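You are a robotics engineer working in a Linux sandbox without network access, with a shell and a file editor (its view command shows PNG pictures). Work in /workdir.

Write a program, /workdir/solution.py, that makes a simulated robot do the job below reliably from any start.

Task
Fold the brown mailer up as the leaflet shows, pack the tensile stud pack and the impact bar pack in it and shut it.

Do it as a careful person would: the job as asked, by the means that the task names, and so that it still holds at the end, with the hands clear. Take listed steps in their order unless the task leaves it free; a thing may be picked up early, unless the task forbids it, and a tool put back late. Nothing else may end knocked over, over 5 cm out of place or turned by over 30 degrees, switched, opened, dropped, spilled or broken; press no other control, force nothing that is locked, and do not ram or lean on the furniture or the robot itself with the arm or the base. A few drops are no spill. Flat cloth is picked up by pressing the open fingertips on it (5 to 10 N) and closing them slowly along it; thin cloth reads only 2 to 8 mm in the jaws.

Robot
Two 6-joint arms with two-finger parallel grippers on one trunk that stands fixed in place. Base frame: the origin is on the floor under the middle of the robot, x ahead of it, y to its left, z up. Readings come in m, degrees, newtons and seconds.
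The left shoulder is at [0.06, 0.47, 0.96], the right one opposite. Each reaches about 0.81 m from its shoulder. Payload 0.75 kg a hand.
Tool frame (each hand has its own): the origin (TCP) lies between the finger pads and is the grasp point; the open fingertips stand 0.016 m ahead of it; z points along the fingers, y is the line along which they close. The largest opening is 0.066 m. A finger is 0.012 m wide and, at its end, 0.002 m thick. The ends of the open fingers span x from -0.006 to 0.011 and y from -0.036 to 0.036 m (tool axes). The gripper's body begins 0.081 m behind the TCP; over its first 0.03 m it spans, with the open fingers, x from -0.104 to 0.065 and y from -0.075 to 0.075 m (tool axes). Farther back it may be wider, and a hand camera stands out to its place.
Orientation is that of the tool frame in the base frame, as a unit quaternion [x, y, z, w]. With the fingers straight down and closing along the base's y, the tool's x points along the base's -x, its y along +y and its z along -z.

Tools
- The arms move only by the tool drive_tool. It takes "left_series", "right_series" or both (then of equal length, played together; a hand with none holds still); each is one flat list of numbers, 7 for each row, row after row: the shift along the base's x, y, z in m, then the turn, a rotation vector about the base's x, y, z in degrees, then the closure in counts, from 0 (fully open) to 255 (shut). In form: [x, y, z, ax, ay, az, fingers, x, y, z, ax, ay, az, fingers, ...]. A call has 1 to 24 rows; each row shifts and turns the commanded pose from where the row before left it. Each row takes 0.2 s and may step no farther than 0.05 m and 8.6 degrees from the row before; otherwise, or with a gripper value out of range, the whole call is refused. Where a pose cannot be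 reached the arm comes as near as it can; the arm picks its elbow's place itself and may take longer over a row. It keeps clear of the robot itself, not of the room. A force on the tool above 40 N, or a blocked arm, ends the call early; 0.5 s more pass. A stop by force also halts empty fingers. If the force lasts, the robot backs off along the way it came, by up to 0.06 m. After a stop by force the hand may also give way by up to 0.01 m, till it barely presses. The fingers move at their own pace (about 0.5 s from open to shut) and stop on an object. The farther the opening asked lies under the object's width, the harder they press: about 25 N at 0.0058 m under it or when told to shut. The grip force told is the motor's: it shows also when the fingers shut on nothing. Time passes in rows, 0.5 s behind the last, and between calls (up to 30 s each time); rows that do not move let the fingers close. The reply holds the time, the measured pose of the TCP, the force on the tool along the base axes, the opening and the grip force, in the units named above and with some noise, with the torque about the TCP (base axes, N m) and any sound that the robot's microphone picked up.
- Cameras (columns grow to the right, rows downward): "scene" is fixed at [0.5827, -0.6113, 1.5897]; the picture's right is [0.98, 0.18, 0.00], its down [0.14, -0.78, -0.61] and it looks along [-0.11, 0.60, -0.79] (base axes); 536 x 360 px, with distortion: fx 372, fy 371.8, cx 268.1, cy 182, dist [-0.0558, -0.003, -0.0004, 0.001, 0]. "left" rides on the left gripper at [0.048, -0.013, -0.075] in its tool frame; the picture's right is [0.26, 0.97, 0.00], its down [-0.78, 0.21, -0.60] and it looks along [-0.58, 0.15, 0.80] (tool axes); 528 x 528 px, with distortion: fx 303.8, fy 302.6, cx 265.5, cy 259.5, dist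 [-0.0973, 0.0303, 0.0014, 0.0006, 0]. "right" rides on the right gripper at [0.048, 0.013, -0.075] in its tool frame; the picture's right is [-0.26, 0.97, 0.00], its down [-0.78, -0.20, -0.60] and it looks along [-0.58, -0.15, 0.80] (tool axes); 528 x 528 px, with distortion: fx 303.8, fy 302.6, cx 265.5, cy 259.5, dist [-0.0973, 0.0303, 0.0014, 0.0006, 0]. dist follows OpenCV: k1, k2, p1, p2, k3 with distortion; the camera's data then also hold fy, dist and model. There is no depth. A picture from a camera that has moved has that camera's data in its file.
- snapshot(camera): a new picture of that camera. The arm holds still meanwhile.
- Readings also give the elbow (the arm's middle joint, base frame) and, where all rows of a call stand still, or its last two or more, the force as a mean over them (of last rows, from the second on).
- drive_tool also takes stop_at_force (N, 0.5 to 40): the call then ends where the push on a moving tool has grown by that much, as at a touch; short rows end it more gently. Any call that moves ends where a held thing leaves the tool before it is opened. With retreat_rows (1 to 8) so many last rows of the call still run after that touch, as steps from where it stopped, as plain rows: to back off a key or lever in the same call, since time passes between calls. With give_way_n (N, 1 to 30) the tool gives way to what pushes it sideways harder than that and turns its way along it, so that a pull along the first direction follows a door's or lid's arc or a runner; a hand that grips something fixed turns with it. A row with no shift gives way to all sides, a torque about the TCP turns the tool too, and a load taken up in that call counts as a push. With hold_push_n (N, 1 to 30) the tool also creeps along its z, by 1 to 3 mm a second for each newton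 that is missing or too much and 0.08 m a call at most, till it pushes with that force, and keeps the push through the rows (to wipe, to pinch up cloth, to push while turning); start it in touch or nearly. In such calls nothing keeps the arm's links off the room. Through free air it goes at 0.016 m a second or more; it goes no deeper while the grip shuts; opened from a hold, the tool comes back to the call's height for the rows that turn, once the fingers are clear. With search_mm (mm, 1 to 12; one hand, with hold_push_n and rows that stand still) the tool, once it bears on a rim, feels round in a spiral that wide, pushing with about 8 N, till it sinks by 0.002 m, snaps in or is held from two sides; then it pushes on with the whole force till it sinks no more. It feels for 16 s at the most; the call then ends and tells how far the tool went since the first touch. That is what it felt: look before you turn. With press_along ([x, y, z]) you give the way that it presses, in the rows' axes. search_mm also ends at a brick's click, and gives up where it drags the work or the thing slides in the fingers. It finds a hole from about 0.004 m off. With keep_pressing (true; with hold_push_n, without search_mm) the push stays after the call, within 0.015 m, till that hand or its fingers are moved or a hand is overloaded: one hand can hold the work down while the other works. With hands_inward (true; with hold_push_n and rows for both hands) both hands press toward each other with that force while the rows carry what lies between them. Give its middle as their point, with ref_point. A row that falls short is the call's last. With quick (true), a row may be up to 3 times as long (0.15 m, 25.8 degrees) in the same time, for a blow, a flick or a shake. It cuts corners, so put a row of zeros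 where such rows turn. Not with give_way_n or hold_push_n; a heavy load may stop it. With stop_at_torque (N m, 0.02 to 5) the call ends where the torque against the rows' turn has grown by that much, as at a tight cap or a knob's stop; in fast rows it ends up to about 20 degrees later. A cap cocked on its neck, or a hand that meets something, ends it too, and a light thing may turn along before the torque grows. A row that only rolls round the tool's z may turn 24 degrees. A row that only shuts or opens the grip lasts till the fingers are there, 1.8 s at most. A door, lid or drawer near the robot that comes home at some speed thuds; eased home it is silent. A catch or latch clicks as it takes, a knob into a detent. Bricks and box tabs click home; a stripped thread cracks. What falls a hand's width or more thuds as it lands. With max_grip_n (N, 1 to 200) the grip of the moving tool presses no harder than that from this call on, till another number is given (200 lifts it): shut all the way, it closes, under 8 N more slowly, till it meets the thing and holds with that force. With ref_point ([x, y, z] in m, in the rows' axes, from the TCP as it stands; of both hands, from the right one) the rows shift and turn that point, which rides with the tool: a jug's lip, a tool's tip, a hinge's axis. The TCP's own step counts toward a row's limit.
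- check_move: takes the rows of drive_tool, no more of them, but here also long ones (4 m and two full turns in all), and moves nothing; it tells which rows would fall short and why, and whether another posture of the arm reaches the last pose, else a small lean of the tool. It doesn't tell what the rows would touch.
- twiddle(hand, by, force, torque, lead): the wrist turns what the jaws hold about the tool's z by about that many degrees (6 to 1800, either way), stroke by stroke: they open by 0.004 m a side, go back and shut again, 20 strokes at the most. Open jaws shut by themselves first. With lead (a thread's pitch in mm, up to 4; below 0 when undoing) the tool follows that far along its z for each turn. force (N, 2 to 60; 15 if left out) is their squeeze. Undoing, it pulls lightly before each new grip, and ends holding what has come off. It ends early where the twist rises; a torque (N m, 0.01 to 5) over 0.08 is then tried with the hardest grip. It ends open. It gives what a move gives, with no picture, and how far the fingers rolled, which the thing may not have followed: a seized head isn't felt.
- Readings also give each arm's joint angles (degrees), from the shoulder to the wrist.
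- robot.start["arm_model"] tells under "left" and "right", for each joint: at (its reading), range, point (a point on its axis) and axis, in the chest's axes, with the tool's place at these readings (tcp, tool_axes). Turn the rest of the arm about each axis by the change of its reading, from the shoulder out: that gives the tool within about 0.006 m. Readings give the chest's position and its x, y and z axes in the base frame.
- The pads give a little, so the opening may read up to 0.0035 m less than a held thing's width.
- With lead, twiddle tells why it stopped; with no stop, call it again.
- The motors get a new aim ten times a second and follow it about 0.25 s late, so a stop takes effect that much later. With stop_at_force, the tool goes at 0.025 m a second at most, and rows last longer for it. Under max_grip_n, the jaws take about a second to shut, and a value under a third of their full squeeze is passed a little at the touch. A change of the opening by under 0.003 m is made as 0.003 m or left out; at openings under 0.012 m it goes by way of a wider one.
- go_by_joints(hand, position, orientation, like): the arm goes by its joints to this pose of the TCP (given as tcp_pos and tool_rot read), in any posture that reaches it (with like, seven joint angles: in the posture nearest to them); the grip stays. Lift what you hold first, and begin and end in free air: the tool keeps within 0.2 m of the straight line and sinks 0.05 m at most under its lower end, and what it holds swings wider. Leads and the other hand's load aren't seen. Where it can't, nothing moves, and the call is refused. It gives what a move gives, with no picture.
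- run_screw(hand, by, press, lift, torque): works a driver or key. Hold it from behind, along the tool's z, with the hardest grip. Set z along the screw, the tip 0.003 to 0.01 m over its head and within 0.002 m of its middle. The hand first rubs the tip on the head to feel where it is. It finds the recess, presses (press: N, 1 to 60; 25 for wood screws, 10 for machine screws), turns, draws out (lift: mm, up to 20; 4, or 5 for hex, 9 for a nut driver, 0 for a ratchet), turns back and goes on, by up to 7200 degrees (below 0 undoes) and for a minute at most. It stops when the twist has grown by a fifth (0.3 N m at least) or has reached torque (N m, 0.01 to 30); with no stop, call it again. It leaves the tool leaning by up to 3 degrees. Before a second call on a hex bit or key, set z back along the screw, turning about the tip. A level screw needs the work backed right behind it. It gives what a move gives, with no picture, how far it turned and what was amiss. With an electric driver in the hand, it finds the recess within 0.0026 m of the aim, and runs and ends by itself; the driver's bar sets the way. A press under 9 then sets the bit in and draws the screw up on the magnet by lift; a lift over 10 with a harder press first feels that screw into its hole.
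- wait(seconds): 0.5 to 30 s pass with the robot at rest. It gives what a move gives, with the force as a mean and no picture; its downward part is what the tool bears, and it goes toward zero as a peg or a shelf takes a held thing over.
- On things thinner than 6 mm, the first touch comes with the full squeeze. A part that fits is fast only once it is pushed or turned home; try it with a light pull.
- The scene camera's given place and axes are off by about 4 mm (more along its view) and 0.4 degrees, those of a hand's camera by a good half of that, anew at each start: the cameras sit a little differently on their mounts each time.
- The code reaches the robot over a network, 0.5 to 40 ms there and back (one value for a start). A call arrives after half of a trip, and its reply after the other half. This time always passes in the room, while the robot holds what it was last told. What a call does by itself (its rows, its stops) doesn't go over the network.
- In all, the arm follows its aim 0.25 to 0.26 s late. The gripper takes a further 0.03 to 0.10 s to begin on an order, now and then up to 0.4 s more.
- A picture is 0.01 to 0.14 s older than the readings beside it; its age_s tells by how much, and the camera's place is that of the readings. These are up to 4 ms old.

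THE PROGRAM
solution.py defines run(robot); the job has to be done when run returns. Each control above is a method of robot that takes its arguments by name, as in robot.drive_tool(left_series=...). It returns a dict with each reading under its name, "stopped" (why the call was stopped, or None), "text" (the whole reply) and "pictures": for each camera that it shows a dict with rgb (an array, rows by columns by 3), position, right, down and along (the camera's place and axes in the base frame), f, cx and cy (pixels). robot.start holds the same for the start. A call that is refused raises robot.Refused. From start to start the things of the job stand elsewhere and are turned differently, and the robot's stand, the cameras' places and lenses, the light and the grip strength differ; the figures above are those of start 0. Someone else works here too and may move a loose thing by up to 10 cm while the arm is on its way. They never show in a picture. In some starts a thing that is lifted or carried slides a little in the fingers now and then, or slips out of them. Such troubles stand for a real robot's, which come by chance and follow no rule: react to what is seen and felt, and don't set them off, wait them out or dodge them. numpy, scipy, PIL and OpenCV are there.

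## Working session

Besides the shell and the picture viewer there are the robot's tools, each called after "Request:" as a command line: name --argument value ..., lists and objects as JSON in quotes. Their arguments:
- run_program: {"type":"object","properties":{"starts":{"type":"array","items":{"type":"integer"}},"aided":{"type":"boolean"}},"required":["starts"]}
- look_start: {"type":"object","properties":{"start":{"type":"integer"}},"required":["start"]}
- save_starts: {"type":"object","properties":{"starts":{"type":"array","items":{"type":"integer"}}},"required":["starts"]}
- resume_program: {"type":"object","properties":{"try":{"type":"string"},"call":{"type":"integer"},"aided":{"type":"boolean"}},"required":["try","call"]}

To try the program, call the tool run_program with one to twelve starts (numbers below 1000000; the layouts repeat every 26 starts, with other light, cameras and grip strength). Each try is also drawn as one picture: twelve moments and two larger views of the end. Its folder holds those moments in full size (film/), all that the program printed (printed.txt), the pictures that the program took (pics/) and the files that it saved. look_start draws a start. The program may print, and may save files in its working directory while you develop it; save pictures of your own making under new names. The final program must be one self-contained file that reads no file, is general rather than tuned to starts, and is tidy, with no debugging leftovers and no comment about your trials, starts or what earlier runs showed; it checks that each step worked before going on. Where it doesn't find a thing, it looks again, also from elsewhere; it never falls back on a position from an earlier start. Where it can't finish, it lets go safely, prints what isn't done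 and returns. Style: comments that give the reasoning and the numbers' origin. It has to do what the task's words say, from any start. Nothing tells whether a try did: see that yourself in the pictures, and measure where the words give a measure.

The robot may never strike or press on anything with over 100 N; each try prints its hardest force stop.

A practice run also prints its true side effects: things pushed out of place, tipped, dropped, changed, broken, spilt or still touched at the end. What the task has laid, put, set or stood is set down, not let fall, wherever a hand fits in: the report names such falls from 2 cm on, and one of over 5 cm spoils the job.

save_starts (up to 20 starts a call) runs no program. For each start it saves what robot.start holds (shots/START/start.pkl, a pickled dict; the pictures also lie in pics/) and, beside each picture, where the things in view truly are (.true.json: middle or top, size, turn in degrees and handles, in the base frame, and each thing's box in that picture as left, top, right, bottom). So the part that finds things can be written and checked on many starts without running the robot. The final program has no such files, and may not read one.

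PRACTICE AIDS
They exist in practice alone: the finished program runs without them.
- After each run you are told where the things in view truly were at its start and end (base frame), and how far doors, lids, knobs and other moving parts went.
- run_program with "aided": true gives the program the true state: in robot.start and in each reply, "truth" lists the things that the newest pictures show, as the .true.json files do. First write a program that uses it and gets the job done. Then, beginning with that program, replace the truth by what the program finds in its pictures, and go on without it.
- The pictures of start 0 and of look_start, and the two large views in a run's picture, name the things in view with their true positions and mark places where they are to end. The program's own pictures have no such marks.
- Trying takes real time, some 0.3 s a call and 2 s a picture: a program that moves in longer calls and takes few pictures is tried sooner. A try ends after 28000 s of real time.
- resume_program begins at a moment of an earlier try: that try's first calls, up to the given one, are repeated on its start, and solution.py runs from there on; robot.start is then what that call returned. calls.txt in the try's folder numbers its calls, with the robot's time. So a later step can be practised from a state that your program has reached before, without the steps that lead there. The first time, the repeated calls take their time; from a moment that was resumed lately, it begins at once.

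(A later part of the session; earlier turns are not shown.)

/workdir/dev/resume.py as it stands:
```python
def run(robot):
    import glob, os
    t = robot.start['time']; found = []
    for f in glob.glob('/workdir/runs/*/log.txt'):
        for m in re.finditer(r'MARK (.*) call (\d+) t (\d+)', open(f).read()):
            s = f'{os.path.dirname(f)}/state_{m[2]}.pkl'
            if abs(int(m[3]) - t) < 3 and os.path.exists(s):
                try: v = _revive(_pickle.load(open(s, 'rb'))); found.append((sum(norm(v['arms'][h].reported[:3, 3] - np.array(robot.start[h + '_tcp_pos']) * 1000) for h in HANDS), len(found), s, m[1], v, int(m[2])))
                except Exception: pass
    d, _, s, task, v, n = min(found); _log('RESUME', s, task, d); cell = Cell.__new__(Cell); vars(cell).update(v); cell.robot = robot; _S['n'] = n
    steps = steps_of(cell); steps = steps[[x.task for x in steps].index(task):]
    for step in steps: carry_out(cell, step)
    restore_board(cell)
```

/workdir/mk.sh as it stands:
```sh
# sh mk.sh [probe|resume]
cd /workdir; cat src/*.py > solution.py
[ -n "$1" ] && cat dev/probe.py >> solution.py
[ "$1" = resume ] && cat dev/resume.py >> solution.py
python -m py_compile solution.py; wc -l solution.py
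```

```bash
cd /workdir; sh mk.sh; rm -rf old/src18; cp -r src old/src18; cp solution.py old/solution_final18.py; grep -c "pickle\|truth\|log.txt" solution.py
```

```text
3611 solution.py
0
```

Request:
run_program --starts '[564,590,570,571,572,573,574,575,576,577,578,579]'

```text
start 564: the program ran to its end; ended at 2103 s after 1099 calls; force stops 0; side effects: none; picture: runs/124_start564/film.png
truly, at the start (base frame, m): brown mailer middle [0.246, 0.156, 0.741], turned -45.0 degrees; tensile stud pack middle [0.561, -0.071, 0.756], turned -127.0 degrees; brown mailer inside top [0.249, 0.159, 0.743], turned -45.0 degrees; impact bar pack middle [0.484, -0.013, 0.756], turned -127.0 degrees; brown mailer tuck flap middle [0.434, 0.345, 0.741], turned to -0.0 degrees (shut 90.0, open 0.0); mailer leaflet middle [0.574, 0.489, 0.873], turned -33.0 degrees; brown mailer lid middle [0.373, 0.284, 0.741], turned to -0.0 degrees (shut 90.0, open 0.0); brown mailer left lid wing middle [0.297, 0.362, 0.741], turned to 0.0 degrees (shut 90.0, open 0.0); brown mailer right lid wing middle [0.451, 0.208, 0.741], turned to 0.0 degrees (shut 90.0, open 0.0); brown mailer back wall middle [0.31, 0.221, 0.741], turned to -0.0 degrees (shut 90.0, open 0.0); brown mailer left back ear middle [0.223, 0.306, 0.741], turned to 0.0 degrees (shut 90.0, open 0.0); brown mailer right back ear middle [0.396, 0.134, 0.741], turned to 0.0 degrees (shut 90.0, open 0.0); brown mailer left outer wall middle [0.155, 0.246, 0.741], turned to 0.0 degrees (shut 90.0, open 0.0); brown mailer right outer wall middle [0.337, 0.066, 0.741], turned to 0.0 degrees (shut 90.0, open 0.0); brown mailer right wall top middle [0.36, 0.043, 0.741], turned to 0.0 degrees (shut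 90.0, open 0.0); brown mailer right inner wall middle [0.383, 0.02, 0.741], turned to 0.0 degrees (shut 90.0, open 0.0)
truly, at the end (base frame, m): brown mailer left wall top middle [0.346, 0.156, 0.801], turned to 80.3 degrees (shut 90.0, open 0.0); brown mailer left outer wall middle [0.346, 0.159, 0.771], turned to 89.6 degrees (shut 90.0, open 0.0); brown mailer left lid wing middle [0.346, 0.148, 0.776], turned to 88.9 degrees (shut 90.0, open 0.0); brown mailer left inner wall middle [0.346, 0.152, 0.773], turned to 99.0 degrees (shut 90.0, open 0.0); brown mailer lid middle [0.349, 0.06, 0.798], turned to 90.9 degrees (shut 90.0, open 0.0); brown mailer front wall middle [0.287, 0.059, 0.771], turned to 89.1 degrees (shut 90.0, open 0.0); brown mailer right wall top middle [0.352, -0.035, 0.801], turned to 80.9 degrees (shut 90.0, open 0.0); brown mailer back wall middle [0.409, 0.062, 0.771], turned to 91.3 degrees (shut 90.0, open 0.0); mailer leaflet middle [0.574, 0.489, 0.873], turned -33.0 degrees; brown mailer right outer wall middle [0.352, -0.038, 0.771], turned to 89.6 degrees (shut 90.0, open 0.0); brown mailer right inner wall middle [0.351, -0.031, 0.773], turned to 98.3 degrees (shut 90.0, open 0.0); dispatch board middle [0.563, -0.054, 0.744], turned -129.0 degrees
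truly, parts that move: brown mailer tuck flap turns from 90 (shut) to 0 (open) degrees: -0 at the start, -0 to 125.5 on the way, 88.6 at the end; brown mailer lid turns from 90 (shut) to 0 (open) degrees: -0 at the start, -58.2 to 90.9 on the way, 90.9 at the end; brown mailer left lid wing turns from 90 (shut) to 0 (open) degrees: 0 at the start, -7.8 to 91.9 on the way, 88.9 at the end; brown mailer right lid wing turns from 90 (shut) to 0 (open) degrees: 0 at the start, 0 to 91.5 on the way, 89 at the end; brown mailer back wall turns from 90 (shut) to 0 (open) degrees: -0 at the start, -0 to 141.5 on the way, 91.3 at the end; brown mailer left back ear turns from 90 (shut) to 0 (open) degrees: 0 at the start, -14.3 to 156.1 on the way, 89.6 at the end; brown mailer right back ear turns from 90 (shut) to 0 (open) degrees: 0 at the start, -14.1 to 149.7 on the way, 89.6 at the end; brown mailer left outer wall turns from 90 (shut) to 0 (open) degrees: 0 at the start, 0 to 89.9 on the way, 89.6 at the end
The mailer is folded, packed and shut.

start 590: the program ran to its end; ended at 2200 s after 1204 calls; force stops 1, the hardest at 40 N; side effects: sp board was pushed out of place; picture: runs/124_start590/film.png
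truly, at the start (base frame, m): brown mailer middle [0.246, 0.156, 0.741], turned -45.0 degrees; tensile stud pack middle [0.561, -0.071, 0.756], turned -127.0 degrees; brown mailer inside top [0.249, 0.159, 0.743], turned -45.0 degrees; impact bar pack middle [0.484, -0.013, 0.756], turned -127.0 degrees; brown mailer lid middle [0.373, 0.284, 0.741], turned to -0.0 degrees (shut 90.0, open 0.0); brown mailer tuck flap middle [0.434, 0.345, 0.741], turned to -0.0 degrees (shut 90.0, open 0.0); brown mailer left lid wing middle [0.297, 0.362, 0.741], turned to 0.0 degrees (shut 90.0, open 0.0); brown mailer back wall middle [0.31, 0.221, 0.741], turned to -0.0 degrees (shut 90.0, open 0.0); brown mailer right lid wing middle [0.451, 0.208, 0.741], turned to 0.0 degrees (shut 90.0, open 0.0); brown mailer left back ear middle [0.223, 0.306, 0.741], turned to 0.0 degrees (shut 90.0, open 0.0); mailer leaflet middle [0.574, 0.489, 0.873], turned -33.0 degrees; brown mailer right back ear middle [0.396, 0.134, 0.741], turned to 0.0 degrees (shut 90.0, open 0.0); brown mailer left outer wall middle [0.155, 0.246, 0.741], turned to 0.0 degrees (shut 90.0, open 0.0); brown mailer right outer wall middle [0.337, 0.066, 0.741], turned to 0.0 degrees (shut 90.0, open 0.0); brown mailer left inner wall middle [0.109, 0.292, 0.741], turned to 0.0 degrees (shut 90.0, open 0.0); brown mailer right wall top middle [0.36, 0.043, 0.741], turned to 0.0 degrees (shut 90.0, open 0.0)
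truly, at the end (base frame, m): brown mailer left wall top middle [0.35, 0.158, 0.801], turned to 80.3 degrees (shut 90.0, open 0.0); brown mailer left outer wall middle [0.349, 0.161, 0.771], turned to 89.6 degrees (shut 90.0, open 0.0); brown mailer left lid wing middle [0.35, 0.15, 0.776], turned to 89.0 degrees (shut 90.0, open 0.0); brown mailer left inner wall middle [0.35, 0.154, 0.773], turned to 98.9 degrees (shut 90.0, open 0.0); brown mailer lid middle [0.353, 0.063, 0.798], turned to 91.0 degrees (shut 90.0, open 0.0); brown mailer front wall middle [0.291, 0.061, 0.771], turned to 89.2 degrees (shut 90.0, open 0.0); brown mailer tuck flap middle [0.294, 0.061, 0.77], turned to 88.6 degrees (shut 90.0, open 0.0); brown mailer back wall middle [0.414, 0.065, 0.771], turned to 91.2 degrees (shut 90.0, open 0.0); brown mailer right wall top middle [0.356, -0.033, 0.801], turned to 80.3 degrees (shut 90.0, open 0.0); mailer leaflet middle [0.574, 0.489, 0.873], turned -33.0 degrees; brown mailer right outer wall middle [0.356, -0.036, 0.771], turned to 89.6 degrees (shut 90.0, open 0.0); brown mailer right inner wall middle [0.356, -0.029, 0.773], turned to 98.9 degrees (shut 90.0, open 0.0)
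truly, parts that move: brown mailer lid turns from 90 (shut) to 0 (open) degrees: -0 at the start, -59.1 to 91 on the way, 91 at the end; brown mailer tuck flap turns from 90 (shut) to 0 (open) degrees: -0 at the start, -0 to 125 on the way, 88.6 at the end; brown mailer left lid wing turns from 90 (shut) to 0 (open) degrees: 0 at the start, -2.3 to 93.1 on the way, 89 at the end; brown mailer back wall turns from 90 (shut) to 0 (open) degrees: -0 at the start, -0 to 142.9 on the way, 91.2 at the end; brown mailer right lid wing turns from 90 (shut) to 0 (open) degrees: 0 at the start, 0 to 91.5 on the way, 89 at the end; brown mailer left back ear turns from 90 (shut) to 0 (open) degrees: 0 at the start, -18.6 to 156 on the way, 89.6 at the end; brown mailer right back ear turns from 90 (shut) to 0 (open) degrees: 0 at the start, -18.6 to 148 on the way, 89.6 at the end; brown mailer left outer wall turns from 90 (shut) to 0 (open) degrees: 0 at the start, 0 to 90.5 on the way, 89.6 at the end
The mailer is folded, packed and shut.

start 570: the program ran to its end; ended at 1783 s after 943 calls; force stops 0; side effects: none; picture: runs/124_start570/film.png
truly, at the start (base frame, m): brown mailer middle [0.301, 0.231, 0.741], turned -28.0 degrees; tensile stud pack middle [0.555, 0.028, 0.756], turned -26.0 degrees; brown mailer inside top [0.303, 0.234, 0.743], turned -28.0 degrees; impact bar pack middle [0.512, -0.058, 0.756], turned -26.0 degrees; brown mailer right lid wing middle [0.483, 0.34, 0.741], turned to 0.0 degrees (shut 90.0, open 0.0); brown mailer lid middle [0.386, 0.39, 0.741], turned to -0.0 degrees (shut 90.0, open 0.0); brown mailer tuck flap middle [0.426, 0.466, 0.741], turned to -0.0 degrees (shut 90.0, open 0.0); brown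 mailer right back ear middle [0.451, 0.253, 0.741], turned to 0.0 degrees (shut 90.0, open 0.0); brown mailer back wall middle [0.344, 0.311, 0.741], turned to -0.0 degrees (shut 90.0, open 0.0); brown mailer left lid wing middle [0.291, 0.442, 0.741], turned to 0.0 degrees (shut 90.0, open 0.0); mailer leaflet middle [0.672, 0.553, 0.873], turned -42.0 degrees; brown mailer right outer wall middle [0.414, 0.171, 0.741], turned to 0.0 degrees (shut 90.0, open 0.0); brown mailer right wall top middle [0.443, 0.155, 0.741], turned to 0.0 degrees (shut 90.0, open 0.0); brown mailer left back ear middle [0.235, 0.367, 0.741], turned to 0.0 degrees (shut 90.0, open 0.0); brown mailer right inner wall middle [0.472, 0.14, 0.741], turned to 0.0 degrees (shut 90.0, open 0.0); brown mailer right front ear middle [0.367, 0.094, 0.741], turned to -0.0 degrees (shut 90.0, open 0.0)
truly, at the end (base frame, m): brown mailer left wall top middle [0.35, 0.161, 0.801], turned to 80.4 degrees (shut 90.0, open 0.0); brown mailer left outer wall middle [0.35, 0.164, 0.771], turned to 89.6 degrees (shut 90.0, open 0.0); brown mailer left lid wing middle [0.351, 0.153, 0.776], turned to 89.0 degrees (shut 90.0, open 0.0); brown mailer left inner wall middle [0.35, 0.157, 0.773], turned to 98.8 degrees (shut 90.0, open 0.0); brown mailer lid middle [0.359, 0.066, 0.798], turned to 91.0 degrees (shut 90.0, open 0.0); brown mailer front wall middle [0.297, 0.06, 0.771], turned to 89.1 degrees (shut 90.0, open 0.0); brown mailer right wall top middle [0.367, -0.029, 0.801], turned to 80.1 degrees (shut 90.0, open 0.0); brown mailer back wall middle [0.419, 0.072, 0.771], turned to 91.3 degrees (shut 90.0, open 0.0); brown mailer right outer wall middle [0.368, -0.032, 0.771], turned to 89.6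 degrees (shut 90.0, open 0.0); brown mailer right inner wall middle [0.367, -0.025, 0.773], turned to 99.1 degrees (shut 90.0, open 0.0); brown mailer right lid wing middle [0.366, -0.021, 0.776], turned to 89.0 degrees (shut 90.0, open 0.0)
truly, parts that move: brown mailer right lid wing turns from 90 (shut) to 0 (open) degrees: 0 at the start, -2.7 to 92.1 on the way, 89 at the end; brown mailer lid turns from 90 (shut) to 0 (open) degrees: -0 at the start, -43.4 to 91 on the way, 91 at the end; brown mailer tuck flap turns from 90 (shut) to 0 (open) degrees: -0 at the start, -0 to 117.9 on the way, 88.6 at the end; brown mailer right back ear turns from 90 (shut) to 0 (open) degrees: 0 at the start, -28.9 to 151.2 on the way, 89.6 at the end; brown mailer back wall turns from 90 (shut) to 0 (open) degrees: -0 at the start, -0 to 147.3 on the way, 91.3 at the end; brown mailer left lid wing turns from 90 (shut) to 0 (open) degrees: 0 at the start, 0 to 93.1 on the way, 89 at the end; brown mailer right outer wall turns from 90 (shut) to 0 (open) degrees: 0 at the start, 0 to 90.4 on the way, 89.6 at the end; brown mailer right wall top turns from 90 (shut) to 0 (open) degrees: 0 at the start, -1.6 to 98.2 on the way, 80.1 at the end
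The mailer is folded, packed and shut.

start 571: the program ran to its end; ended at 1591 s after 791 calls; force stops 0; side effects: none; picture: runs/124_start571/film.png
truly, at the start (base frame, m): brown mailer middle [0.38, 0.102, 0.741], turned -56.0 degrees; tensile stud pack middle [0.572, -0.138, 0.756], turned 135.0 degrees; brown mailer inside top [0.383, 0.104, 0.743], turned -56.0 degrees; impact bar pack middle [0.64, -0.07, 0.756], turned 135.0 degrees; brown mailer left outer wall middle [0.309, 0.208, 0.741], turned to 0.0 degrees (shut 90.0, open 0.0); brown mailer left front ear middle [0.237, 0.154, 0.741], turned to -0.0 degrees (shut 90.0, open 0.0); brown mailer front wall middle [0.304, 0.051, 0.741], turned to 0.0 degrees (shut 90.0, open 0.0); brown mailer left wall top middle [0.29, 0.236, 0.741], turned to 0.0 degrees (shut 90.0, open 0.0); brown mailer left back ear middle [0.386, 0.254, 0.741], turned to 0.0 degrees (shut 90.0, open 0.0); brown mailer back wall middle [0.456, 0.153, 0.741], turned to -0.0 degrees (shut 90.0, open 0.0); brown mailer left inner wall middle [0.272, 0.262, 0.741], turned to 0.0 degrees (shut 90.0, open 0.0); brown mailer right outer wall middle [0.451, -0.004, 0.741], turned to 0.0 degrees (shut 90.0, open 0.0); brown mailer right front ear middle [0.373, -0.05, 0.741], turned to -0.0 degrees (shut 90.0, open 0.0); brown mailer left lid wing middle [0.47, 0.294, 0.741], turned to 0.0 degrees (shut 90.0, open 0.0); brown mailer lid middle [0.53, 0.203, 0.741], turned to -0.0 degrees (shut 90.0, open 0.0); brown mailer right back ear middle [0.522, 0.051, 0.741], turned to 0.0 degrees (shut 90.0, open 0.0)
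truly, at the end (base frame, m): brown mailer left wall top middle [0.366, 0.147, 0.801], turned to 80.4 degrees (shut 90.0, open 0.0); brown mailer left outer wall middle [0.365, 0.15, 0.771], turned to 89.6 degrees (shut 90.0, open 0.0); brown mailer left lid wing middle [0.366, 0.139, 0.776], turned to 89.0 degrees (shut 90.0, open 0.0); brown mailer left inner wall middle [0.366, 0.143, 0.773], turned to 98.8 degrees (shut 90.0, open 0.0); brown mailer lid middle [0.374, 0.052, 0.798], turned to 90.9 degrees (shut 90.0, open 0.0); brown mailer right wall top middle [0.382, -0.043, 0.801], turned to 80.1 degrees (shut 90.0, open 0.0); brown mailer front wall middle [0.312, 0.046, 0.771], turned to 89.1 degrees (shut 90.0, open 0.0); brown mailer back wall middle [0.435, 0.057, 0.771], turned to 91.3 degrees (shut 90.0, open 0.0); brown mailer right outer wall middle [0.383, -0.046, 0.771], turned to 89.6 degrees (shut 90.0, open 0.0); brown mailer right inner wall middle [0.382, -0.039, 0.773], turned to 99.1 degrees (shut 90.0, open 0.0); dispatch board middle [0.606, -0.104, 0.744], turned 136.0 degrees; mailer leaflet middle [0.686, 0.504, 0.873], turned -39.0 degrees
truly, parts that move: brown mailer left outer wall turns from 90 (shut) to 0 (open) degrees: 0 at the start, 0 to 90.4 on the way, 89.6 at the end; brown mailer left front ear turns from 90 (shut) to 0 (open) degrees: -0 at the start, -19.2 to 154.7 on the way, 89.5 at the end; brown mailer front wall turns from 90 (shut) to 0 (open) degrees: 0 at the start, 0 to 143.2 on the way, 89.1 at the end; brown mailer left wall top turns from 90 (shut) to 0 (open) degrees: 0 at the start, 0 to 98.3 on the way, 80.4 at the end; brown mailer left back ear turns from 90 (shut) to 0 (open) degrees: 0 at the start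, -36.9 to 152.3 on the way, 89.6 at the end; brown mailer back wall turns from 90 (shut) to 0 (open) degrees: -0 at the start, -0 to 148.8 on the way, 91.3 at the end; brown mailer left inner wall turns from 90 (shut) to 0 (open) degrees: 0 at the start, -0.1 to 109.5 on the way, 98.8 at the end; brown mailer right outer wall turns from 90 (shut) to 0 (open) degrees: 0 at the start, 0 to 90.3 on the way, 89.6 at the end
The mailer is folded, packed and shut.

start 572: the program ran to its end; ended at 1466 s after 769 calls; force stops 0; side effects: none; picture: runs/124_start572/film.png
truly, at the start (base frame, m): brown mailer middle [0.348, 0.115, 0.741], turned -66.0 degrees; tensile stud pack middle [0.628, -0.234, 0.756], turned 173.0 degrees; brown mailer inside top [0.351, 0.117, 0.743], turned -66.0 degrees; impact bar pack middle [0.639, -0.139, 0.756], turned 173.0 degrees; brown mailer left back ear middle [0.38, 0.263, 0.741], turned to 0.0 degrees (shut 90.0, open 0.0); brown mailer back wall middle [0.431, 0.152, 0.741], turned to -0.0 degrees (shut 90.0, open 0.0); brown mailer left outer wall middle [0.296, 0.232, 0.741], turned to 0.0 degrees (shut 90.0, open 0.0); brown mailer left wall top middle [0.283, 0.262, 0.741], turned to 0.0 degrees (shut 90.0, open 0.0); brown mailer left lid wing middle [0.47, 0.288, 0.741], turned to 0.0 degrees (shut 90.0, open 0.0); brown mailer left inner wall middle [0.27, 0.292, 0.741], turned to 0.0 degrees (shut 90.0, open 0.0); brown mailer lid middle [0.513, 0.188, 0.741], turned to -0.0 degrees (shut 90.0, open 0.0); brown mailer left front ear middle [0.216, 0.191, 0.741], turned to -0.0 degrees (shut 90.0, open 0.0); brown mailer front wall middle [0.265, 0.079, 0.741], turned to 0.0 degrees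 (shut 90.0, open 0.0); brown mailer right back ear middle [0.479, 0.04, 0.741], turned to 0.0 degrees (shut 90.0, open 0.0); brown mailer right outer wall middle [0.399, -0.002, 0.741], turned to 0.0 degrees (shut 90.0, open 0.0); brown mailer right lid wing middle [0.558, 0.089, 0.741], turned to 0.0 degrees (shut 90.0, open 0.0)
truly, at the end (base frame, m): brown mailer left wall top middle [0.365, 0.14, 0.801], turned to 80.6 degrees (shut 90.0, open 0.0); brown mailer left outer wall middle [0.364, 0.143, 0.771], turned to 89.6 degrees (shut 90.0, open 0.0); brown mailer left lid wing middle [0.365, 0.132, 0.776], turned to 89.0 degrees (shut 90.0, open 0.0); brown mailer left inner wall middle [0.365, 0.136, 0.773], turned to 98.6 degrees (shut 90.0, open 0.0); brown mailer right wall top middle [0.386, -0.049, 0.801], turned to 80.1 degrees (shut 90.0, open 0.0); brown mailer lid middle [0.375, 0.045, 0.798], turned to 90.9 degrees (shut 90.0, open 0.0); brown mailer right outer wall middle [0.386, -0.053, 0.771], turned to 89.6 degrees (shut 90.0, open 0.0); brown mailer right inner wall middle [0.385, -0.046, 0.773], turned to 99.1 degrees (shut 90.0, open 0.0); brown mailer front wall middle [0.314, 0.038, 0.771], turned to 89.1 degrees (shut 90.0, open 0.0); brown mailer tuck flap middle [0.317, 0.039, 0.77], turned to 88.7 degrees (shut 90.0, open 0.0); brown mailer back wall middle [0.436, 0.052, 0.771], turned to 91.3 degrees (shut 90.0, open 0.0); dispatch board middle [0.634, -0.186, 0.744], turned 173.0 degrees; mailer leaflet middle [0.716, 0.39, 0.873], turned -34.0 degrees
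truly, parts that move: brown mailer left back ear turns from 90 (shut) to 0 (open) degrees: 0 at the start, -22.5 to 153.5 on the way, 89.6 at the end; brown mailer back wall turns from 90 (shut) to 0 (open) degrees: -0 at the start, -0 to 144.5 on the way, 91.3 at the end; brown mailer left outer wall turns from 90 (shut) to 0 (open) degrees: 0 at the start, 0 to 90.4 on the way, 89.6 at the end; brown mailer left wall top turns from 90 (shut) to 0 (open) degrees: 0 at the start, 0 to 98.3 on the way, 80.6 at the end; brown mailer left lid wing turns from 90 (shut) to 0 (open) degrees: 0 at the start, 0 to 92.1 on the way, 89 at the end; brown mailer left inner wall turns from 90 (shut) to 0 (open) degrees: 0 at the start, 0 to 107.6 on the way, 98.6 at the end; brown mailer lid turns from 90 (shut) to 0 (open) degrees: -0 at the start, -40.9 to 90.9 on the way, 90.9 at the end; brown mailer left front ear turns from 90 (shut) to 0 (open) degrees: -0 at the start, -25.5 to 156.2 on the way, 89.5 at the end
The mailer is folded, packed and shut.

start 573: the program ran to its end; ended at 1634 s after 832 calls; force stops 0; side effects: none; picture: runs/124_start573/film.png
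truly, at the start (base frame, m): brown mailer middle [0.301, 0.149, 0.741], turned -55.0 degrees; tensile stud pack middle [0.538, -0.149, 0.756], turned 150.0 degrees; brown mailer inside top [0.304, 0.151, 0.743], turned -55.0 degrees; impact bar pack middle [0.586, -0.066, 0.756], turned 150.0 degrees; brown mailer back wall middle [0.375, 0.202, 0.741], turned to -0.0 degrees (shut 90.0, open 0.0); brown mailer lid middle [0.448, 0.253, 0.741], turned to -0.0 degrees (shut 90.0, open 0.0); brown mailer left back ear middle [0.303, 0.301, 0.741], turned to 0.0 degrees (shut 90.0, open 0.0); brown mailer left lid wing middle [0.386, 0.343, 0.741], turned to 0.0 degrees (shut 90.0, open 0.0); brown mailer tuck flap middle [0.518, 0.303, 0.741], turned to -0.0 degrees (shut 90.0, open 0.0); brown mailer left outer wall middle [0.227, 0.254, 0.741], turned to 0.0 degrees (shut 90.0, open 0.0); brown mailer right lid wing middle [0.512, 0.165, 0.741], turned to 0.0 degrees (shut 90.0, open 0.0); brown mailer right back ear middle [0.444, 0.101, 0.741], turned to 0.0 degrees (shut 90.0, open 0.0); brown mailer left wall top middle [0.208, 0.28, 0.741], turned to 0.0 degrees (shut 90.0, open 0.0); brown mailer left inner wall middle [0.189, 0.307, 0.741], turned to 0.0 degrees (shut 90.0, open 0.0); brown mailer right outer wall middle [0.375, 0.045, 0.741], turned to 0.0 degrees (shut 90.0, open 0.0); brown mailer front wall middle [0.227, 0.097, 0.741], turned to 0.0 degrees (shut 90.0, open 0.0)
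truly, at the end (base frame, m): brown mailer left wall top middle [0.371, 0.152, 0.801], turned to 80.3 degrees (shut 90.0, open 0.0); brown mailer left outer wall middle [0.37, 0.155, 0.771], turned to 89.6 degrees (shut 90.0, open 0.0); brown mailer left lid wing middle [0.372, 0.144, 0.776], turned to 89.0 degrees (shut 90.0, open 0.0); brown mailer left inner wall middle [0.371, 0.148, 0.773], turned to 98.9 degrees (shut 90.0, open 0.0); brown mailer lid middle [0.385, 0.057, 0.798], turned to 91.0 degrees (shut 90.0, open 0.0); brown mailer right wall top middle [0.399, -0.037, 0.801], turned to 80.0 degrees (shut 90.0, open 0.0); brown mailer front wall middle [0.324, 0.048, 0.771], turned to 89.2 degrees (shut 90.0, open 0.0); brown mailer tuck flap middle [0.327, 0.049, 0.77], turned to 88.6 degrees (shut 90.0, open 0.0); brown mailer back wall middle [0.445, 0.066, 0.771], turned to 91.2 degrees (shut 90.0, open 0.0); brown mailer right outer wall middle [0.399, -0.04, 0.771], turned to 89.6 degrees (shut 90.0, open 0.0); brown mailer right inner wall middle [0.398, -0.033, 0.773], turned to 99.2 degrees (shut 90.0, open 0.0); mailer leaflet middle [0.62, 0.477, 0.873], turned -41.0 degrees; dispatch board middle [0.562, -0.107, 0.744], turned 150.0 degrees
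truly, parts that move: brown mailer back wall turns from 90 (shut) to 0 (open) degrees: -0 at the start, -0 to 146.4 on the way, 91.2 at the end; brown mailer lid turns from 90 (shut) to 0 (open) degrees: -0 at the start, -42.2 to 91 on the way, 91 at the end; brown mailer left back ear turns from 90 (shut) to 0 (open) degrees: 0 at the start, -27.3 to 153.9 on the way, 89.6 at the end; brown mailer left lid wing turns from 90 (shut) to 0 (open) degrees: 0 at the start, -0.7 to 91.3 on the way, 89 at the end; brown mailer tuck flap turns from 90 (shut) to 0 (open) degrees: -0 at the start, -0 to 118.8 on the way, 88.6 at the end; brown mailer left outer wall turns from 90 (shut) to 0 (open) degrees: 0 at the start, 0 to 90.5 on the way, 89.6 at the end; brown mailer right lid wing turns from 90 (shut) to 0 (open) degrees: 0 at the start, -6.7 to 94 on the way, 89 at the end; brown mailer right back ear turns from 90 (shut) to 0 (open) degrees: 0 at the start, -27.3 to 150.5 on the way, 89.6 at the end
The mailer is folded, packed and shut.

start 574: the program ran to its end; ended at 1503 s after 776 calls; force stops 0; side effects: none; picture: runs/124_start574/film.png
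truly, at the start (base frame, m): brown mailer middle [0.339, 0.1, 0.741], turned -67.0 degrees; tensile stud pack middle [0.54, -0.181, 0.756], turned 138.0 degrees; brown mailer inside top [0.342, 0.101, 0.743], turned -67.0 degrees; impact bar pack middle [0.604, -0.11, 0.756], turned 138.0 degrees; brown mailer right front ear middle [0.303, -0.048, 0.741], turned to -0.0 degrees (shut 90.0, open 0.0); brown mailer right inner wall middle [0.413, -0.079, 0.741], turned to 0.0 degrees (shut 90.0, open 0.0); brown mailer back wall middle [0.423, 0.135, 0.741], turned to -0.0 degrees (shut 90.0, open 0.0); brown mailer right wall top middle [0.401, -0.049, 0.741], turned to 0.0 degrees (shut 90.0, open 0.0); brown mailer front wall middle [0.255, 0.064, 0.741], turned to 0.0 degrees (shut 90.0, open 0.0); brown mailer left outer wall middle [0.289, 0.218, 0.741], turned to 0.0 degrees (shut 90.0, open 0.0); brown mailer right outer wall middle [0.388, -0.019, 0.741], turned to 0.0 degrees (shut 90.0, open 0.0); brown mailer left back ear middle [0.374, 0.247, 0.741], turned to 0.0 degrees (shut 90.0, open 0.0); brown mailer left front ear middle [0.209, 0.178, 0.741], turned to -0.0 degrees (shut 90.0, open 0.0); brown mailer left wall top middle [0.276, 0.248, 0.741], turned to 0.0 degrees (shut 90.0, open 0.0); brown mailer right back ear middle [0.469, 0.021, 0.741], turned to 0.0 degrees (shut 90.0, open 0.0); brown mailer left inner wall middle [0.264, 0.278, 0.741], turned to 0.0 degrees (shut 90.0, open 0.0)
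truly, at the end (base frame, m): brown mailer left wall top middle [0.369, 0.137, 0.801], turned to 80.3 degrees (shut 90.0, open 0.0); brown mailer left outer wall middle [0.368, 0.141, 0.771], turned to 89.6 degrees (shut 90.0, open 0.0); brown mailer left lid wing middle [0.37, 0.13, 0.776], turned to 89.0 degrees (shut 90.0, open 0.0); brown mailer left inner wall middle [0.369, 0.134, 0.773], turned to 98.9 degrees (shut 90.0, open 0.0); brown mailer right wall top middle [0.4, -0.05, 0.801], turned to 80.2 degrees (shut 90.0, open 0.0); brown mailer lid middle [0.384, 0.043, 0.798], turned to 90.9 degrees (shut 90.0, open 0.0); brown mailer right outer wall middle [0.4, -0.054, 0.771], turned to 89.6 degrees (shut 90.0, open 0.0); brown mailer right inner wall middle [0.399, -0.047, 0.773], turned to 99.0 degrees (shut 90.0, open 0.0); brown mailer front wall middle [0.323, 0.033, 0.771], turned to 89.1 degrees (shut 90.0, open 0.0); brown mailer back wall middle [0.444, 0.053, 0.771], turned to 91.3 degrees (shut 90.0, open 0.0); mailer leaflet middle [0.619, 0.448, 0.873], turned -40.0 degrees; dispatch board middle [0.572, -0.146, 0.744], turned 138.0 degrees
truly, parts that move: brown mailer right front ear turns from 90 (shut) to 0 (open) degrees: -0 at the start, -20.7 to 151.9 on the way, 89.5 at the end; brown mailer right inner wall turns from 90 (shut) to 0 (open) degrees: 0 at the start, 0 to 110.9 on the way, 99 at the end; brown mailer back wall turns from 90 (shut) to 0 (open) degrees: -0 at the start, -0 to 147.1 on the way, 91.3 at the end; brown mailer right wall top turns from 90 (shut) to 0 (open) degrees: 0 at the start, 0 to 98.1 on the way, 80.2 at the end; brown mailer front wall turns from 90 (shut) to 0 (open) degrees: 0 at the start,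 0 to 144.1 on the way, 89.1 at the end; brown mailer left outer wall turns from 90 (shut) to 0 (open) degrees: 0 at the start, 0 to 90.5 on the way, 89.6 at the end; brown mailer right outer wall turns from 90 (shut) to 0 (open) degrees: 0 at the start, 0 to 90.4 on the way, 89.6 at the end; brown mailer left back ear turns from 90 (shut) to 0 (open) degrees: 0 at the start, -28 to 153.3 on the way, 89.6 at the end
The mailer is folded, packed and shut.

start 575: the program ran to its end; ended at 1641 s after 852 calls; force stops 0; side effects: none; picture: runs/124_start575/film.png
truly, at the start (base frame, m): brown mailer middle [0.346, 0.182, 0.741], turned -46.0 degrees; tensile stud pack middle [0.524, -0.091, 0.756], turned 135.0 degrees; brown mailer inside top [0.349, 0.185, 0.743], turned -46.0 degrees; impact bar pack middle [0.591, -0.023, 0.756], turned 135.0 degrees; brown mailer back wall middle [0.412, 0.245, 0.741], turned to -0.0 degrees (shut 90.0, open 0.0); brown mailer lid middle [0.476, 0.307, 0.741], turned to -0.0 degrees (shut 90.0, open 0.0); brown mailer left back ear middle [0.326, 0.333, 0.741], turned to 0.0 degrees (shut 90.0, open 0.0); brown mailer left lid wing middle [0.402, 0.386, 0.741], turned to 0.0 degrees (shut 90.0, open 0.0); brown mailer tuck flap middle [0.539, 0.366, 0.741], turned to -0.0 degrees (shut 90.0, open 0.0); brown mailer right lid wing middle [0.552, 0.229, 0.741], turned to 0.0 degrees (shut 90.0, open 0.0); brown mailer left outer wall middle [0.257, 0.275, 0.741], turned to 0.0 degrees (shut 90.0, open 0.0); brown mailer right back ear middle [0.495, 0.155, 0.741], turned to 0.0 degrees (shut 90.0, open 0.0); brown mailer left wall top middle [0.235, 0.299, 0.741], turned to 0.0 degrees (shut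 90.0, open 0.0); brown mailer right front ear middle [0.365, 0.032, 0.741], turned to -0.0 degrees (shut 90.0, open 0.0); brown mailer right outer wall middle [0.434, 0.089, 0.741], turned to 0.0 degrees (shut 90.0, open 0.0); brown mailer left inner wall middle [0.213, 0.322, 0.741], turned to 0.0 degrees (shut 90.0, open 0.0)
truly, at the end (base frame, m): brown mailer left wall top middle [0.361, 0.145, 0.801], turned to 80.3 degrees (shut 90.0, open 0.0); brown mailer left outer wall middle [0.36, 0.148, 0.771], turned to 89.6 degrees (shut 90.0, open 0.0); brown mailer left lid wing middle [0.362, 0.137, 0.776], turned to 88.9 degrees (shut 90.0, open 0.0); brown mailer left inner wall middle [0.361, 0.141, 0.773], turned to 99.0 degrees (shut 90.0, open 0.0); brown mailer lid middle [0.373, 0.051, 0.798], turned to 91.0 degrees (shut 90.0, open 0.0); brown mailer right wall top middle [0.385, -0.044, 0.801], turned to 80.3 degrees (shut 90.0, open 0.0); brown mailer front wall middle [0.311, 0.043, 0.771], turned to 89.2 degrees (shut 90.0, open 0.0); brown mailer tuck flap middle [0.314, 0.043, 0.77], turned to 88.6 degrees (shut 90.0, open 0.0); brown mailer back wall middle [0.433, 0.058, 0.771], turned to 91.2 degrees (shut 90.0, open 0.0); brown mailer right outer wall middle [0.385, -0.047, 0.771], turned to 89.6 degrees (shut 90.0, open 0.0); brown mailer right inner wall middle [0.384, -0.04, 0.773], turned to 99.0 degrees (shut 90.0, open 0.0); brown mailer right lid wing middle [0.383, -0.036, 0.776], turned to 88.9 degrees (shut 90.0, open 0.0); mailer leaflet middle [0.635, 0.531, 0.873], turned -37.0 degrees; dispatch board middle [0.589, -0.07, 0.744], turned 146.0 degrees
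truly, parts that move: brown mailer back wall turns from 90 (shut) to 0 (open) degrees: -0 at the start, -0 to 146.7 on the way, 91.2 at the end; brown mailer lid turns from 90 (shut) to 0 (open) degrees: -0 at the start, -39.7 to 91 on the way, 91 at the end; brown mailer left back ear turns from 90 (shut) to 0 (open) degrees: 0 at the start, -27.9 to 153.2 on the way, 89.6 at the end; brown mailer left lid wing turns from 90 (shut) to 0 (open) degrees: 0 at the start, 0 to 92 on the way, 88.9 at the end; brown mailer tuck flap turns from 90 (shut) to 0 (open) degrees: -0 at the start, -1.4 to 119.5 on the way, 88.6 at the end; brown mailer right lid wing turns from 90 (shut) to 0 (open) degrees: 0 at the start, 0 to 92.9 on the way, 88.9 at the end; brown mailer left outer wall turns from 90 (shut) to 0 (open) degrees: 0 at the start, 0 to 90.5 on the way, 89.6 at the end; brown mailer right back ear turns from 90 (shut) to 0 (open) degrees: 0 at the start, -27.9 to 148.3 on the way, 89.6 at the end
The mailer is folded, packed and shut.

start 576: the program ran to its end; ended at 1532 s after 810 calls; force stops 0; side effects: none; picture: runs/124_start576/film.png
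truly, at the start (base frame, m): brown mailer middle [0.371, 0.027, 0.741], turned -53.0 degrees; tensile stud pack middle [0.647, -0.148, 0.756], turned -17.0 degrees; brown mailer inside top [0.375, 0.029, 0.743], turned -53.0 degrees; impact bar pack middle [0.62, -0.24, 0.756], turned -17.0 degrees; brown mailer left outer wall middle [0.294, 0.129, 0.741], turned to 0.0 degrees (shut 90.0, open 0.0); brown mailer back wall middle [0.444, 0.082, 0.741], turned to -0.0 degrees (shut 90.0, open 0.0); brown mailer left back ear middle [0.369, 0.179, 0.741], turned to 0.0 degrees (shut 90.0, open 0.0); brown mailer left wall top middle [0.274, 0.155, 0.741], turned to 0.0 degrees (shut 90.0, open 0.0); brown mailer front wall middle [0.299, -0.028, 0.741], turned to 0.0 degrees (shut 90.0, open 0.0); brown mailer left front ear middle [0.226, 0.07, 0.741], turned to -0.0 degrees (shut 90.0, open 0.0); brown mailer left inner wall middle [0.255, 0.181, 0.741], turned to 0.0 degrees (shut 90.0, open 0.0); brown mailer lid middle [0.515, 0.136, 0.741], turned to -0.0 degrees (shut 90.0, open 0.0); brown mailer left lid wing middle [0.451, 0.223, 0.741], turned to 0.0 degrees (shut 90.0, open 0.0); brown mailer right outer wall middle [0.449, -0.075, 0.741], turned to 0.0 degrees (shut 90.0, open 0.0); brown mailer right front ear middle [0.374, -0.125, 0.741], turned to -0.0 degrees (shut 90.0, open 0.0); brown mailer right back ear middle [0.517, -0.016, 0.741], turned to 0.0 degrees (shut 90.0, open 0.0)
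truly, at the end (base frame, m): brown mailer left wall top middle [0.366, 0.131, 0.801], turned to 80.2 degrees (shut 90.0, open 0.0); brown mailer left outer wall middle [0.365, 0.134, 0.771], turned to 89.6 degrees (shut 90.0, open 0.0); brown mailer left lid wing middle [0.366, 0.123, 0.776], turned to 88.9 degrees (shut 90.0, open 0.0); brown mailer left inner wall middle [0.366, 0.127, 0.773], turned to 99.0 degrees (shut 90.0, open 0.0); brown mailer right wall top middle [0.386, -0.059, 0.801], turned to 83.0 degrees (shut 90.0, open 0.0); brown mailer lid middle [0.376, 0.036, 0.798], turned to 91.0 degrees (shut 90.0, open 0.0); brown mailer right outer wall middle [0.387, -0.062, 0.771], turned to 89.6 degrees (shut 90.0, open 0.0); brown mailer right lid wing middle [0.385, -0.051, 0.776], turned to 88.9 degrees (shut 90.0, open 0.0); brown mailer right inner wall middle [0.386, -0.055, 0.772], turned to 96.3 degrees (shut 90.0, open 0.0); brown mailer front wall middle [0.314, 0.029, 0.771], turned to 89.2 degrees (shut 90.0, open 0.0); brown mailer back wall middle [0.437, 0.042, 0.771], turned to 91.2 degrees (shut 90.0, open 0.0); mailer leaflet middle [0.669, 0.338, 0.873], turned -60.0 degrees; dispatch board middle [0.639, -0.185, 0.744], turned -17.0 degrees
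truly, parts that move: brown mailer left outer wall turns from 90 (shut) to 0 (open) degrees: 0 at the start, 0 to 90.5 on the way, 89.6 at the end; brown mailer back wall turns from 90 (shut) to 0 (open) degrees: -0 at the start, -0 to 145.7 on the way, 91.2 at the end; brown mailer left back ear turns from 90 (shut) to 0 (open) degrees: 0 at the start, -25.3 to 152.4 on the way, 89.6 at the end; brown mailer left wall top turns from 90 (shut) to 0 (open) degrees: 0 at the start, 0 to 98.3 on the way, 80.2 at the end; brown mailer front wall turns from 90 (shut) to 0 (open) degrees: 0 at the start, 0 to 144 on the way, 89.2 at the end; brown mailer left front ear turns from 90 (shut) to 0 (open) degrees: -0 at the start, -20.5 to 154.9 on the way, 89.5 at the end; brown mailer left inner wall turns from 90 (shut) to 0 (open) degrees: 0 at the start, 0 to 108.9 on the way, 99 at the end; brown mailer lid turns from 90 (shut) to 0 (open) degrees: -0 at the start, -37 to 91 on the way, 91 at the end
The mailer is folded, packed and shut.

start 577: the program ran to its end; ended at 1605 s after 842 calls; force stops 0; side effects: none; picture: runs/124_start577/film.png
truly, at the start (base frame, m): brown mailer middle [0.304, 0.164, 0.741], turned -47.0 degrees; tensile stud pack middle [0.616, -0.078, 0.756], turned -97.0 degrees; brown mailer inside top [0.307, 0.167, 0.743], turned -47.0 degrees; impact bar pack middle [0.521, -0.067, 0.756], turned -97.0 degrees; brown mailer back wall middle [0.37, 0.227, 0.741], turned to -0.0 degrees (shut 90.0, open 0.0); brown mailer right back ear middle [0.454, 0.137, 0.741], turned to 0.0 degrees (shut 90.0, open 0.0); brown mailer lid middle [0.435, 0.288, 0.741], turned to -0.0 degrees (shut 90.0, open 0.0);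 brown mailer right outer wall middle [0.392, 0.071, 0.741], turned to 0.0 degrees (shut 90.0, open 0.0); brown mailer left back ear middle [0.285, 0.314, 0.741], turned to 0.0 degrees (shut 90.0, open 0.0); brown mailer right lid wing middle [0.511, 0.21, 0.741], turned to 0.0 degrees (shut 90.0, open 0.0); brown mailer right wall top middle [0.415, 0.047, 0.741], turned to 0.0 degrees (shut 90.0, open 0.0); brown mailer left outer wall middle [0.216, 0.257, 0.741], turned to 0.0 degrees (shut 90.0, open 0.0); brown mailer front wall middle [0.239, 0.101, 0.741], turned to 0.0 degrees (shut 90.0, open 0.0); brown mailer left lid wing middle [0.361, 0.368, 0.741], turned to 0.0 degrees (shut 90.0, open 0.0); brown mailer right inner wall middle [0.437, 0.024, 0.741], turned to 0.0 degrees (shut 90.0, open 0.0); brown mailer left wall top middle [0.194, 0.281, 0.741], turned to 0.0 degrees (shut 90.0, open 0.0)
truly, at the end (base frame, m): brown mailer left wall top middle [0.351, 0.152, 0.801], turned to 80.3 degrees (shut 90.0, open 0.0); brown mailer left outer wall middle [0.351, 0.155, 0.771], turned to 89.6 degrees (shut 90.0, open 0.0); brown mailer left lid wing middle [0.352, 0.144, 0.776], turned to 89.0 degrees (shut 90.0, open 0.0); brown mailer left inner wall middle [0.352, 0.148, 0.773], turned to 98.9 degrees (shut 90.0, open 0.0); brown mailer lid middle [0.363, 0.057, 0.798], turned to 90.9 degrees (shut 90.0, open 0.0); brown mailer right wall top middle [0.374, -0.037, 0.801], turned to 80.5 degrees (shut 90.0, open 0.0); brown mailer front wall middle [0.301, 0.05, 0.771], turned to 89.1 degrees (shut 90.0, open 0.0); brown mailer back wall middle [0.423, 0.064, 0.771], turned to 91.3 degrees (shut 90.0, open 0.0); brown mailer tuck flap middle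 [0.304, 0.05, 0.77], turned to 88.6 degrees (shut 90.0, open 0.0); brown mailer right outer wall middle [0.375, -0.041, 0.771], turned to 89.6 degrees (shut 90.0, open 0.0); brown mailer right inner wall middle [0.374, -0.034, 0.773], turned to 98.7 degrees (shut 90.0, open 0.0); mailer leaflet middle [0.633, 0.447, 0.873], turned -47.0 degrees; dispatch board middle [0.571, -0.1, 0.744], turned -91.0 degrees
truly, parts that move: brown mailer back wall turns from 90 (shut) to 0 (open) degrees: -0 at the start, -0 to 146.1 on the way, 91.3 at the end; brown mailer right back ear turns from 90 (shut) to 0 (open) degrees: 0 at the start, -26.8 to 150.4 on the way, 89.6 at the end; brown mailer lid turns from 90 (shut) to 0 (open) degrees: -0 at the start, -41.1 to 90.9 on the way, 90.9 at the end; brown mailer right outer wall turns from 90 (shut) to 0 (open) degrees: 0 at the start, 0 to 90.4 on the way, 89.6 at the end; brown mailer left back ear turns from 90 (shut) to 0 (open) degrees: 0 at the start, -26.8 to 151.8 on the way, 89.6 at the end; brown mailer right lid wing turns from 90 (shut) to 0 (open) degrees: 0 at the start, -7.2 to 92.5 on the way, 88.9 at the end; brown mailer right wall top turns from 90 (shut) to 0 (open) degrees: 0 at the start, 0 to 98.2 on the way, 80.5 at the end; brown mailer left outer wall turns from 90 (shut) to 0 (open) degrees: 0 at the start, 0 to 90.4 on the way, 89.6 at the end
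The mailer is folded, packed and shut.

start 578: the program ran to its end; ended at 1649 s after 840 calls; force stops 0; side effects: none; picture: runs/124_start578/film.png
truly, at the start (base frame, m): brown mailer middle [0.348, 0.091, 0.741], turned -61.0 degrees; tensile stud pack middle [0.665, -0.106, 0.756], turned -123.0 degrees; brown mailer inside top [0.351, 0.093, 0.743], turned -61.0 degrees; impact bar pack middle [0.584, -0.054, 0.756], turned -123.0 degrees; brown mailer left outer wall middle [0.286, 0.203, 0.741], turned to 0.0 degrees (shut 90.0, open 0.0); brown mailer back wall middle [0.428, 0.135, 0.741], turned to -0.0 degrees (shut 90.0, open 0.0); brown mailer left wall top middle [0.27, 0.231, 0.741], turned to 0.0 degrees (shut 90.0, open 0.0); brown mailer left back ear middle [0.367, 0.241, 0.741], turned to 0.0 degrees (shut 90.0, open 0.0); brown mailer front wall middle [0.268, 0.047, 0.741], turned to 0.0 degrees (shut 90.0, open 0.0); brown mailer left front ear middle [0.21, 0.154, 0.741], turned to -0.0 degrees (shut 90.0, open 0.0); brown mailer left inner wall middle [0.254, 0.26, 0.741], turned to 0.0 degrees (shut 90.0, open 0.0); brown mailer right outer wall middle [0.41, -0.021, 0.741], turned to 0.0 degrees (shut 90.0, open 0.0); brown mailer lid middle [0.506, 0.178, 0.741], turned to -0.0 degrees (shut 90.0, open 0.0); brown mailer left lid wing middle [0.454, 0.274, 0.741], turned to 0.0 degrees (shut 90.0, open 0.0); brown mailer right back ear middle [0.486, 0.027, 0.741], turned to 0.0 degrees (shut 90.0, open 0.0); brown mailer right front ear middle [0.329, -0.06, 0.741], turned to -0.0 degrees (shut 90.0, open 0.0)
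truly, at the end (base frame, m): brown mailer left wall top middle [0.362, 0.156, 0.801], turned to 80.7 degrees (shut 90.0, open 0.0); brown mailer left outer wall middle [0.362, 0.159, 0.771], turned to 89.6 degrees (shut 90.0, open 0.0); brown mailer left lid wing middle [0.363, 0.148, 0.776], turned to 89.0 degrees (shut 90.0, open 0.0); brown mailer left inner wall middle [0.363, 0.152, 0.773], turned to 98.5 degrees (shut 90.0, open 0.0); brown mailer lid middle [0.37, 0.061, 0.798], turned to 90.9 degrees (shut 90.0, open 0.0); brown mailer right wall top middle [0.377, -0.034, 0.801], turned to 80.2 degrees (shut 90.0, open 0.0); brown mailer front wall middle [0.308, 0.056, 0.771], turned to 89.1 degrees (shut 90.0, open 0.0); brown mailer back wall middle [0.43, 0.066, 0.771], turned to 91.3 degrees (shut 90.0, open 0.0); brown mailer right outer wall middle [0.377, -0.037, 0.771], turned to 89.6 degrees (shut 90.0, open 0.0); brown mailer right inner wall middle [0.377, -0.03, 0.773], turned to 99.0 degrees (shut 90.0, open 0.0); mailer leaflet middle [0.648, 0.442, 0.873], turned -62.0 degrees
truly, parts that move: brown mailer left outer wall turns from 90 (shut) to 0 (open) degrees: 0 at the start, 0 to 90.5 on the way, 89.6 at the end; brown mailer back wall turns from 90 (shut) to 0 (open) degrees: -0 at the start, -0 to 147 on the way, 91.3 at the end; brown mailer left wall top turns from 90 (shut) to 0 (open) degrees: 0 at the start, -0.1 to 98.2 on the way, 80.7 at the end; brown mailer left back ear turns from 90 (shut) to 0 (open) degrees: 0 at the start, -27.9 to 153.7 on the way, 89.6 at the end; brown mailer front wall turns from 90 (shut) to 0 (open) degrees: 0 at the start, 0 to 144.4 on the way, 89.1 at the end; brown mailer left front ear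 turns from 90 (shut) to 0 (open) degrees: -0 at the start, -22 to 157.6 on the way, 89.5 at the end; brown mailer left inner wall turns from 90 (shut) to 0 (open) degrees: 0 at the start, -0.1 to 108.8 on the way, 98.5 at the end; brown mailer right outer wall turns from 90 (shut) to 0 (open) degrees: 0 at the start, 0 to 90.4 on the way, 89.6 at the end
The mailer is folded, packed and shut.

start 579: the program ran to its end; ended at 1676 s after 892 calls; force stops 0; side effects: none; picture: runs/124_start579/film.png
truly, at the start (base frame, m): brown mailer middle [0.298, 0.138, 0.741], turned -23.0 degrees; tensile stud pack middle [0.596, -0.137, 0.756], turned -166.0 degrees; brown mailer inside top [0.299, 0.142, 0.743], turned -23.0 degrees; impact bar pack middle [0.573, -0.044, 0.756], turned -166.0 degrees; brown mailer right front ear middle [0.375, 0.008, 0.741], turned to -0.0 degrees (shut 90.0, open 0.0); brown mailer front wall middle [0.262, 0.054, 0.741], turned to 0.0 degrees (shut 90.0, open 0.0); brown mailer back wall middle [0.333, 0.222, 0.741], turned to -0.0 degrees (shut 90.0, open 0.0); brown mailer right outer wall middle [0.416, 0.088, 0.741], turned to 0.0 degrees (shut 90.0, open 0.0); brown mailer right wall top middle [0.446, 0.075, 0.741], turned to 0.0 degrees (shut 90.0, open 0.0); brown mailer right inner wall middle [0.476, 0.063, 0.741], turned to 0.0 degrees (shut 90.0, open 0.0); brown mailer right back ear middle [0.445, 0.173, 0.741], turned to 0.0 degrees (shut 90.0, open 0.0); brown mailer left outer wall middle [0.18, 0.188, 0.741], turned to 0.0 degrees (shut 90.0, open 0.0); brown mailer left back ear middle [0.22, 0.268, 0.741], turned to 0.0 degrees (shut 90.0, open 0.0); brown mailer lid middle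 [0.368, 0.304, 0.741], turned to -0.0 degrees (shut 90.0, open 0.0); dispatch board middle [0.584, -0.09, 0.744], turned -166.0 degrees; brown mailer left wall top middle [0.15, 0.201, 0.741], turned to 0.0 degrees (shut 90.0, open 0.0)
truly, at the end (base frame, m): brown mailer left wall top middle [0.37, 0.149, 0.801], turned to 80.0 degrees (shut 90.0, open 0.0); brown mailer left outer wall middle [0.37, 0.153, 0.771], turned to 89.6 degrees (shut 90.0, open 0.0); brown mailer left lid wing middle [0.371, 0.141, 0.776], turned to 88.9 degrees (shut 90.0, open 0.0); brown mailer left inner wall middle [0.371, 0.145, 0.773], turned to 99.2 degrees (shut 90.0, open 0.0); brown mailer lid middle [0.379, 0.054, 0.798], turned to 90.9 degrees (shut 90.0, open 0.0); brown mailer right wall top middle [0.387, -0.04, 0.801], turned to 80.5 degrees (shut 90.0, open 0.0); brown mailer front wall middle [0.317, 0.049, 0.771], turned to 89.1 degrees (shut 90.0, open 0.0); brown mailer tuck flap middle [0.32, 0.049, 0.77], turned to 88.7 degrees (shut 90.0, open 0.0); brown mailer back wall middle [0.439, 0.06, 0.771], turned to 91.3 degrees (shut 90.0, open 0.0); mailer leaflet middle [0.57, 0.499, 0.873], turned -34.0 degrees; brown mailer right outer wall middle [0.387, -0.044, 0.771], turned to 89.6 degrees (shut 90.0, open 0.0); brown mailer right inner wall middle [0.386, -0.037, 0.773], turned to 98.7 degrees (shut 90.0, open 0.0); dispatch board middle [0.584, -0.09, 0.744], turned -166.0 degrees
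truly, parts that move: brown mailer right front ear turns from 90 (shut) to 0 (open) degrees: -0 at the start, -13.7 to 150.6 on the way, 89.5 at the end; brown mailer front wall turns from 90 (shut) to 0 (open) degrees: 0 at the start, 0 to 141.3 on the way, 89.1 at the end; brown mailer back wall turns from 90 (shut) to 0 (open) degrees: -0 at the start, -0 to 146.5 on the way, 91.3 at the end; brown mailer right outer wall turns from 90 (shut) to 0 (open) degrees: 0 at the start, 0 to 91 on the way, 89.6 at the end; brown mailer right wall top turns from 90 (shut) to 0 (open) degrees: 0 at the start, 0 to 98.5 on the way, 80.5 at the end; brown mailer right inner wall turns from 90 (shut) to 0 (open) degrees: 0 at the start, 0 to 109.9 on the way, 98.7 at the end; brown mailer right back ear turns from 90 (shut) to 0 (open) degrees: 0 at the start, -27.4 to 151.2 on the way, 89.6 at the end; brown mailer left outer wall turns from 90 (shut) to 0 (open) degrees: 0 at the start, 0 to 90.3 on the way, 89.6 at the end
The mailer is folded, packed and shut.
```

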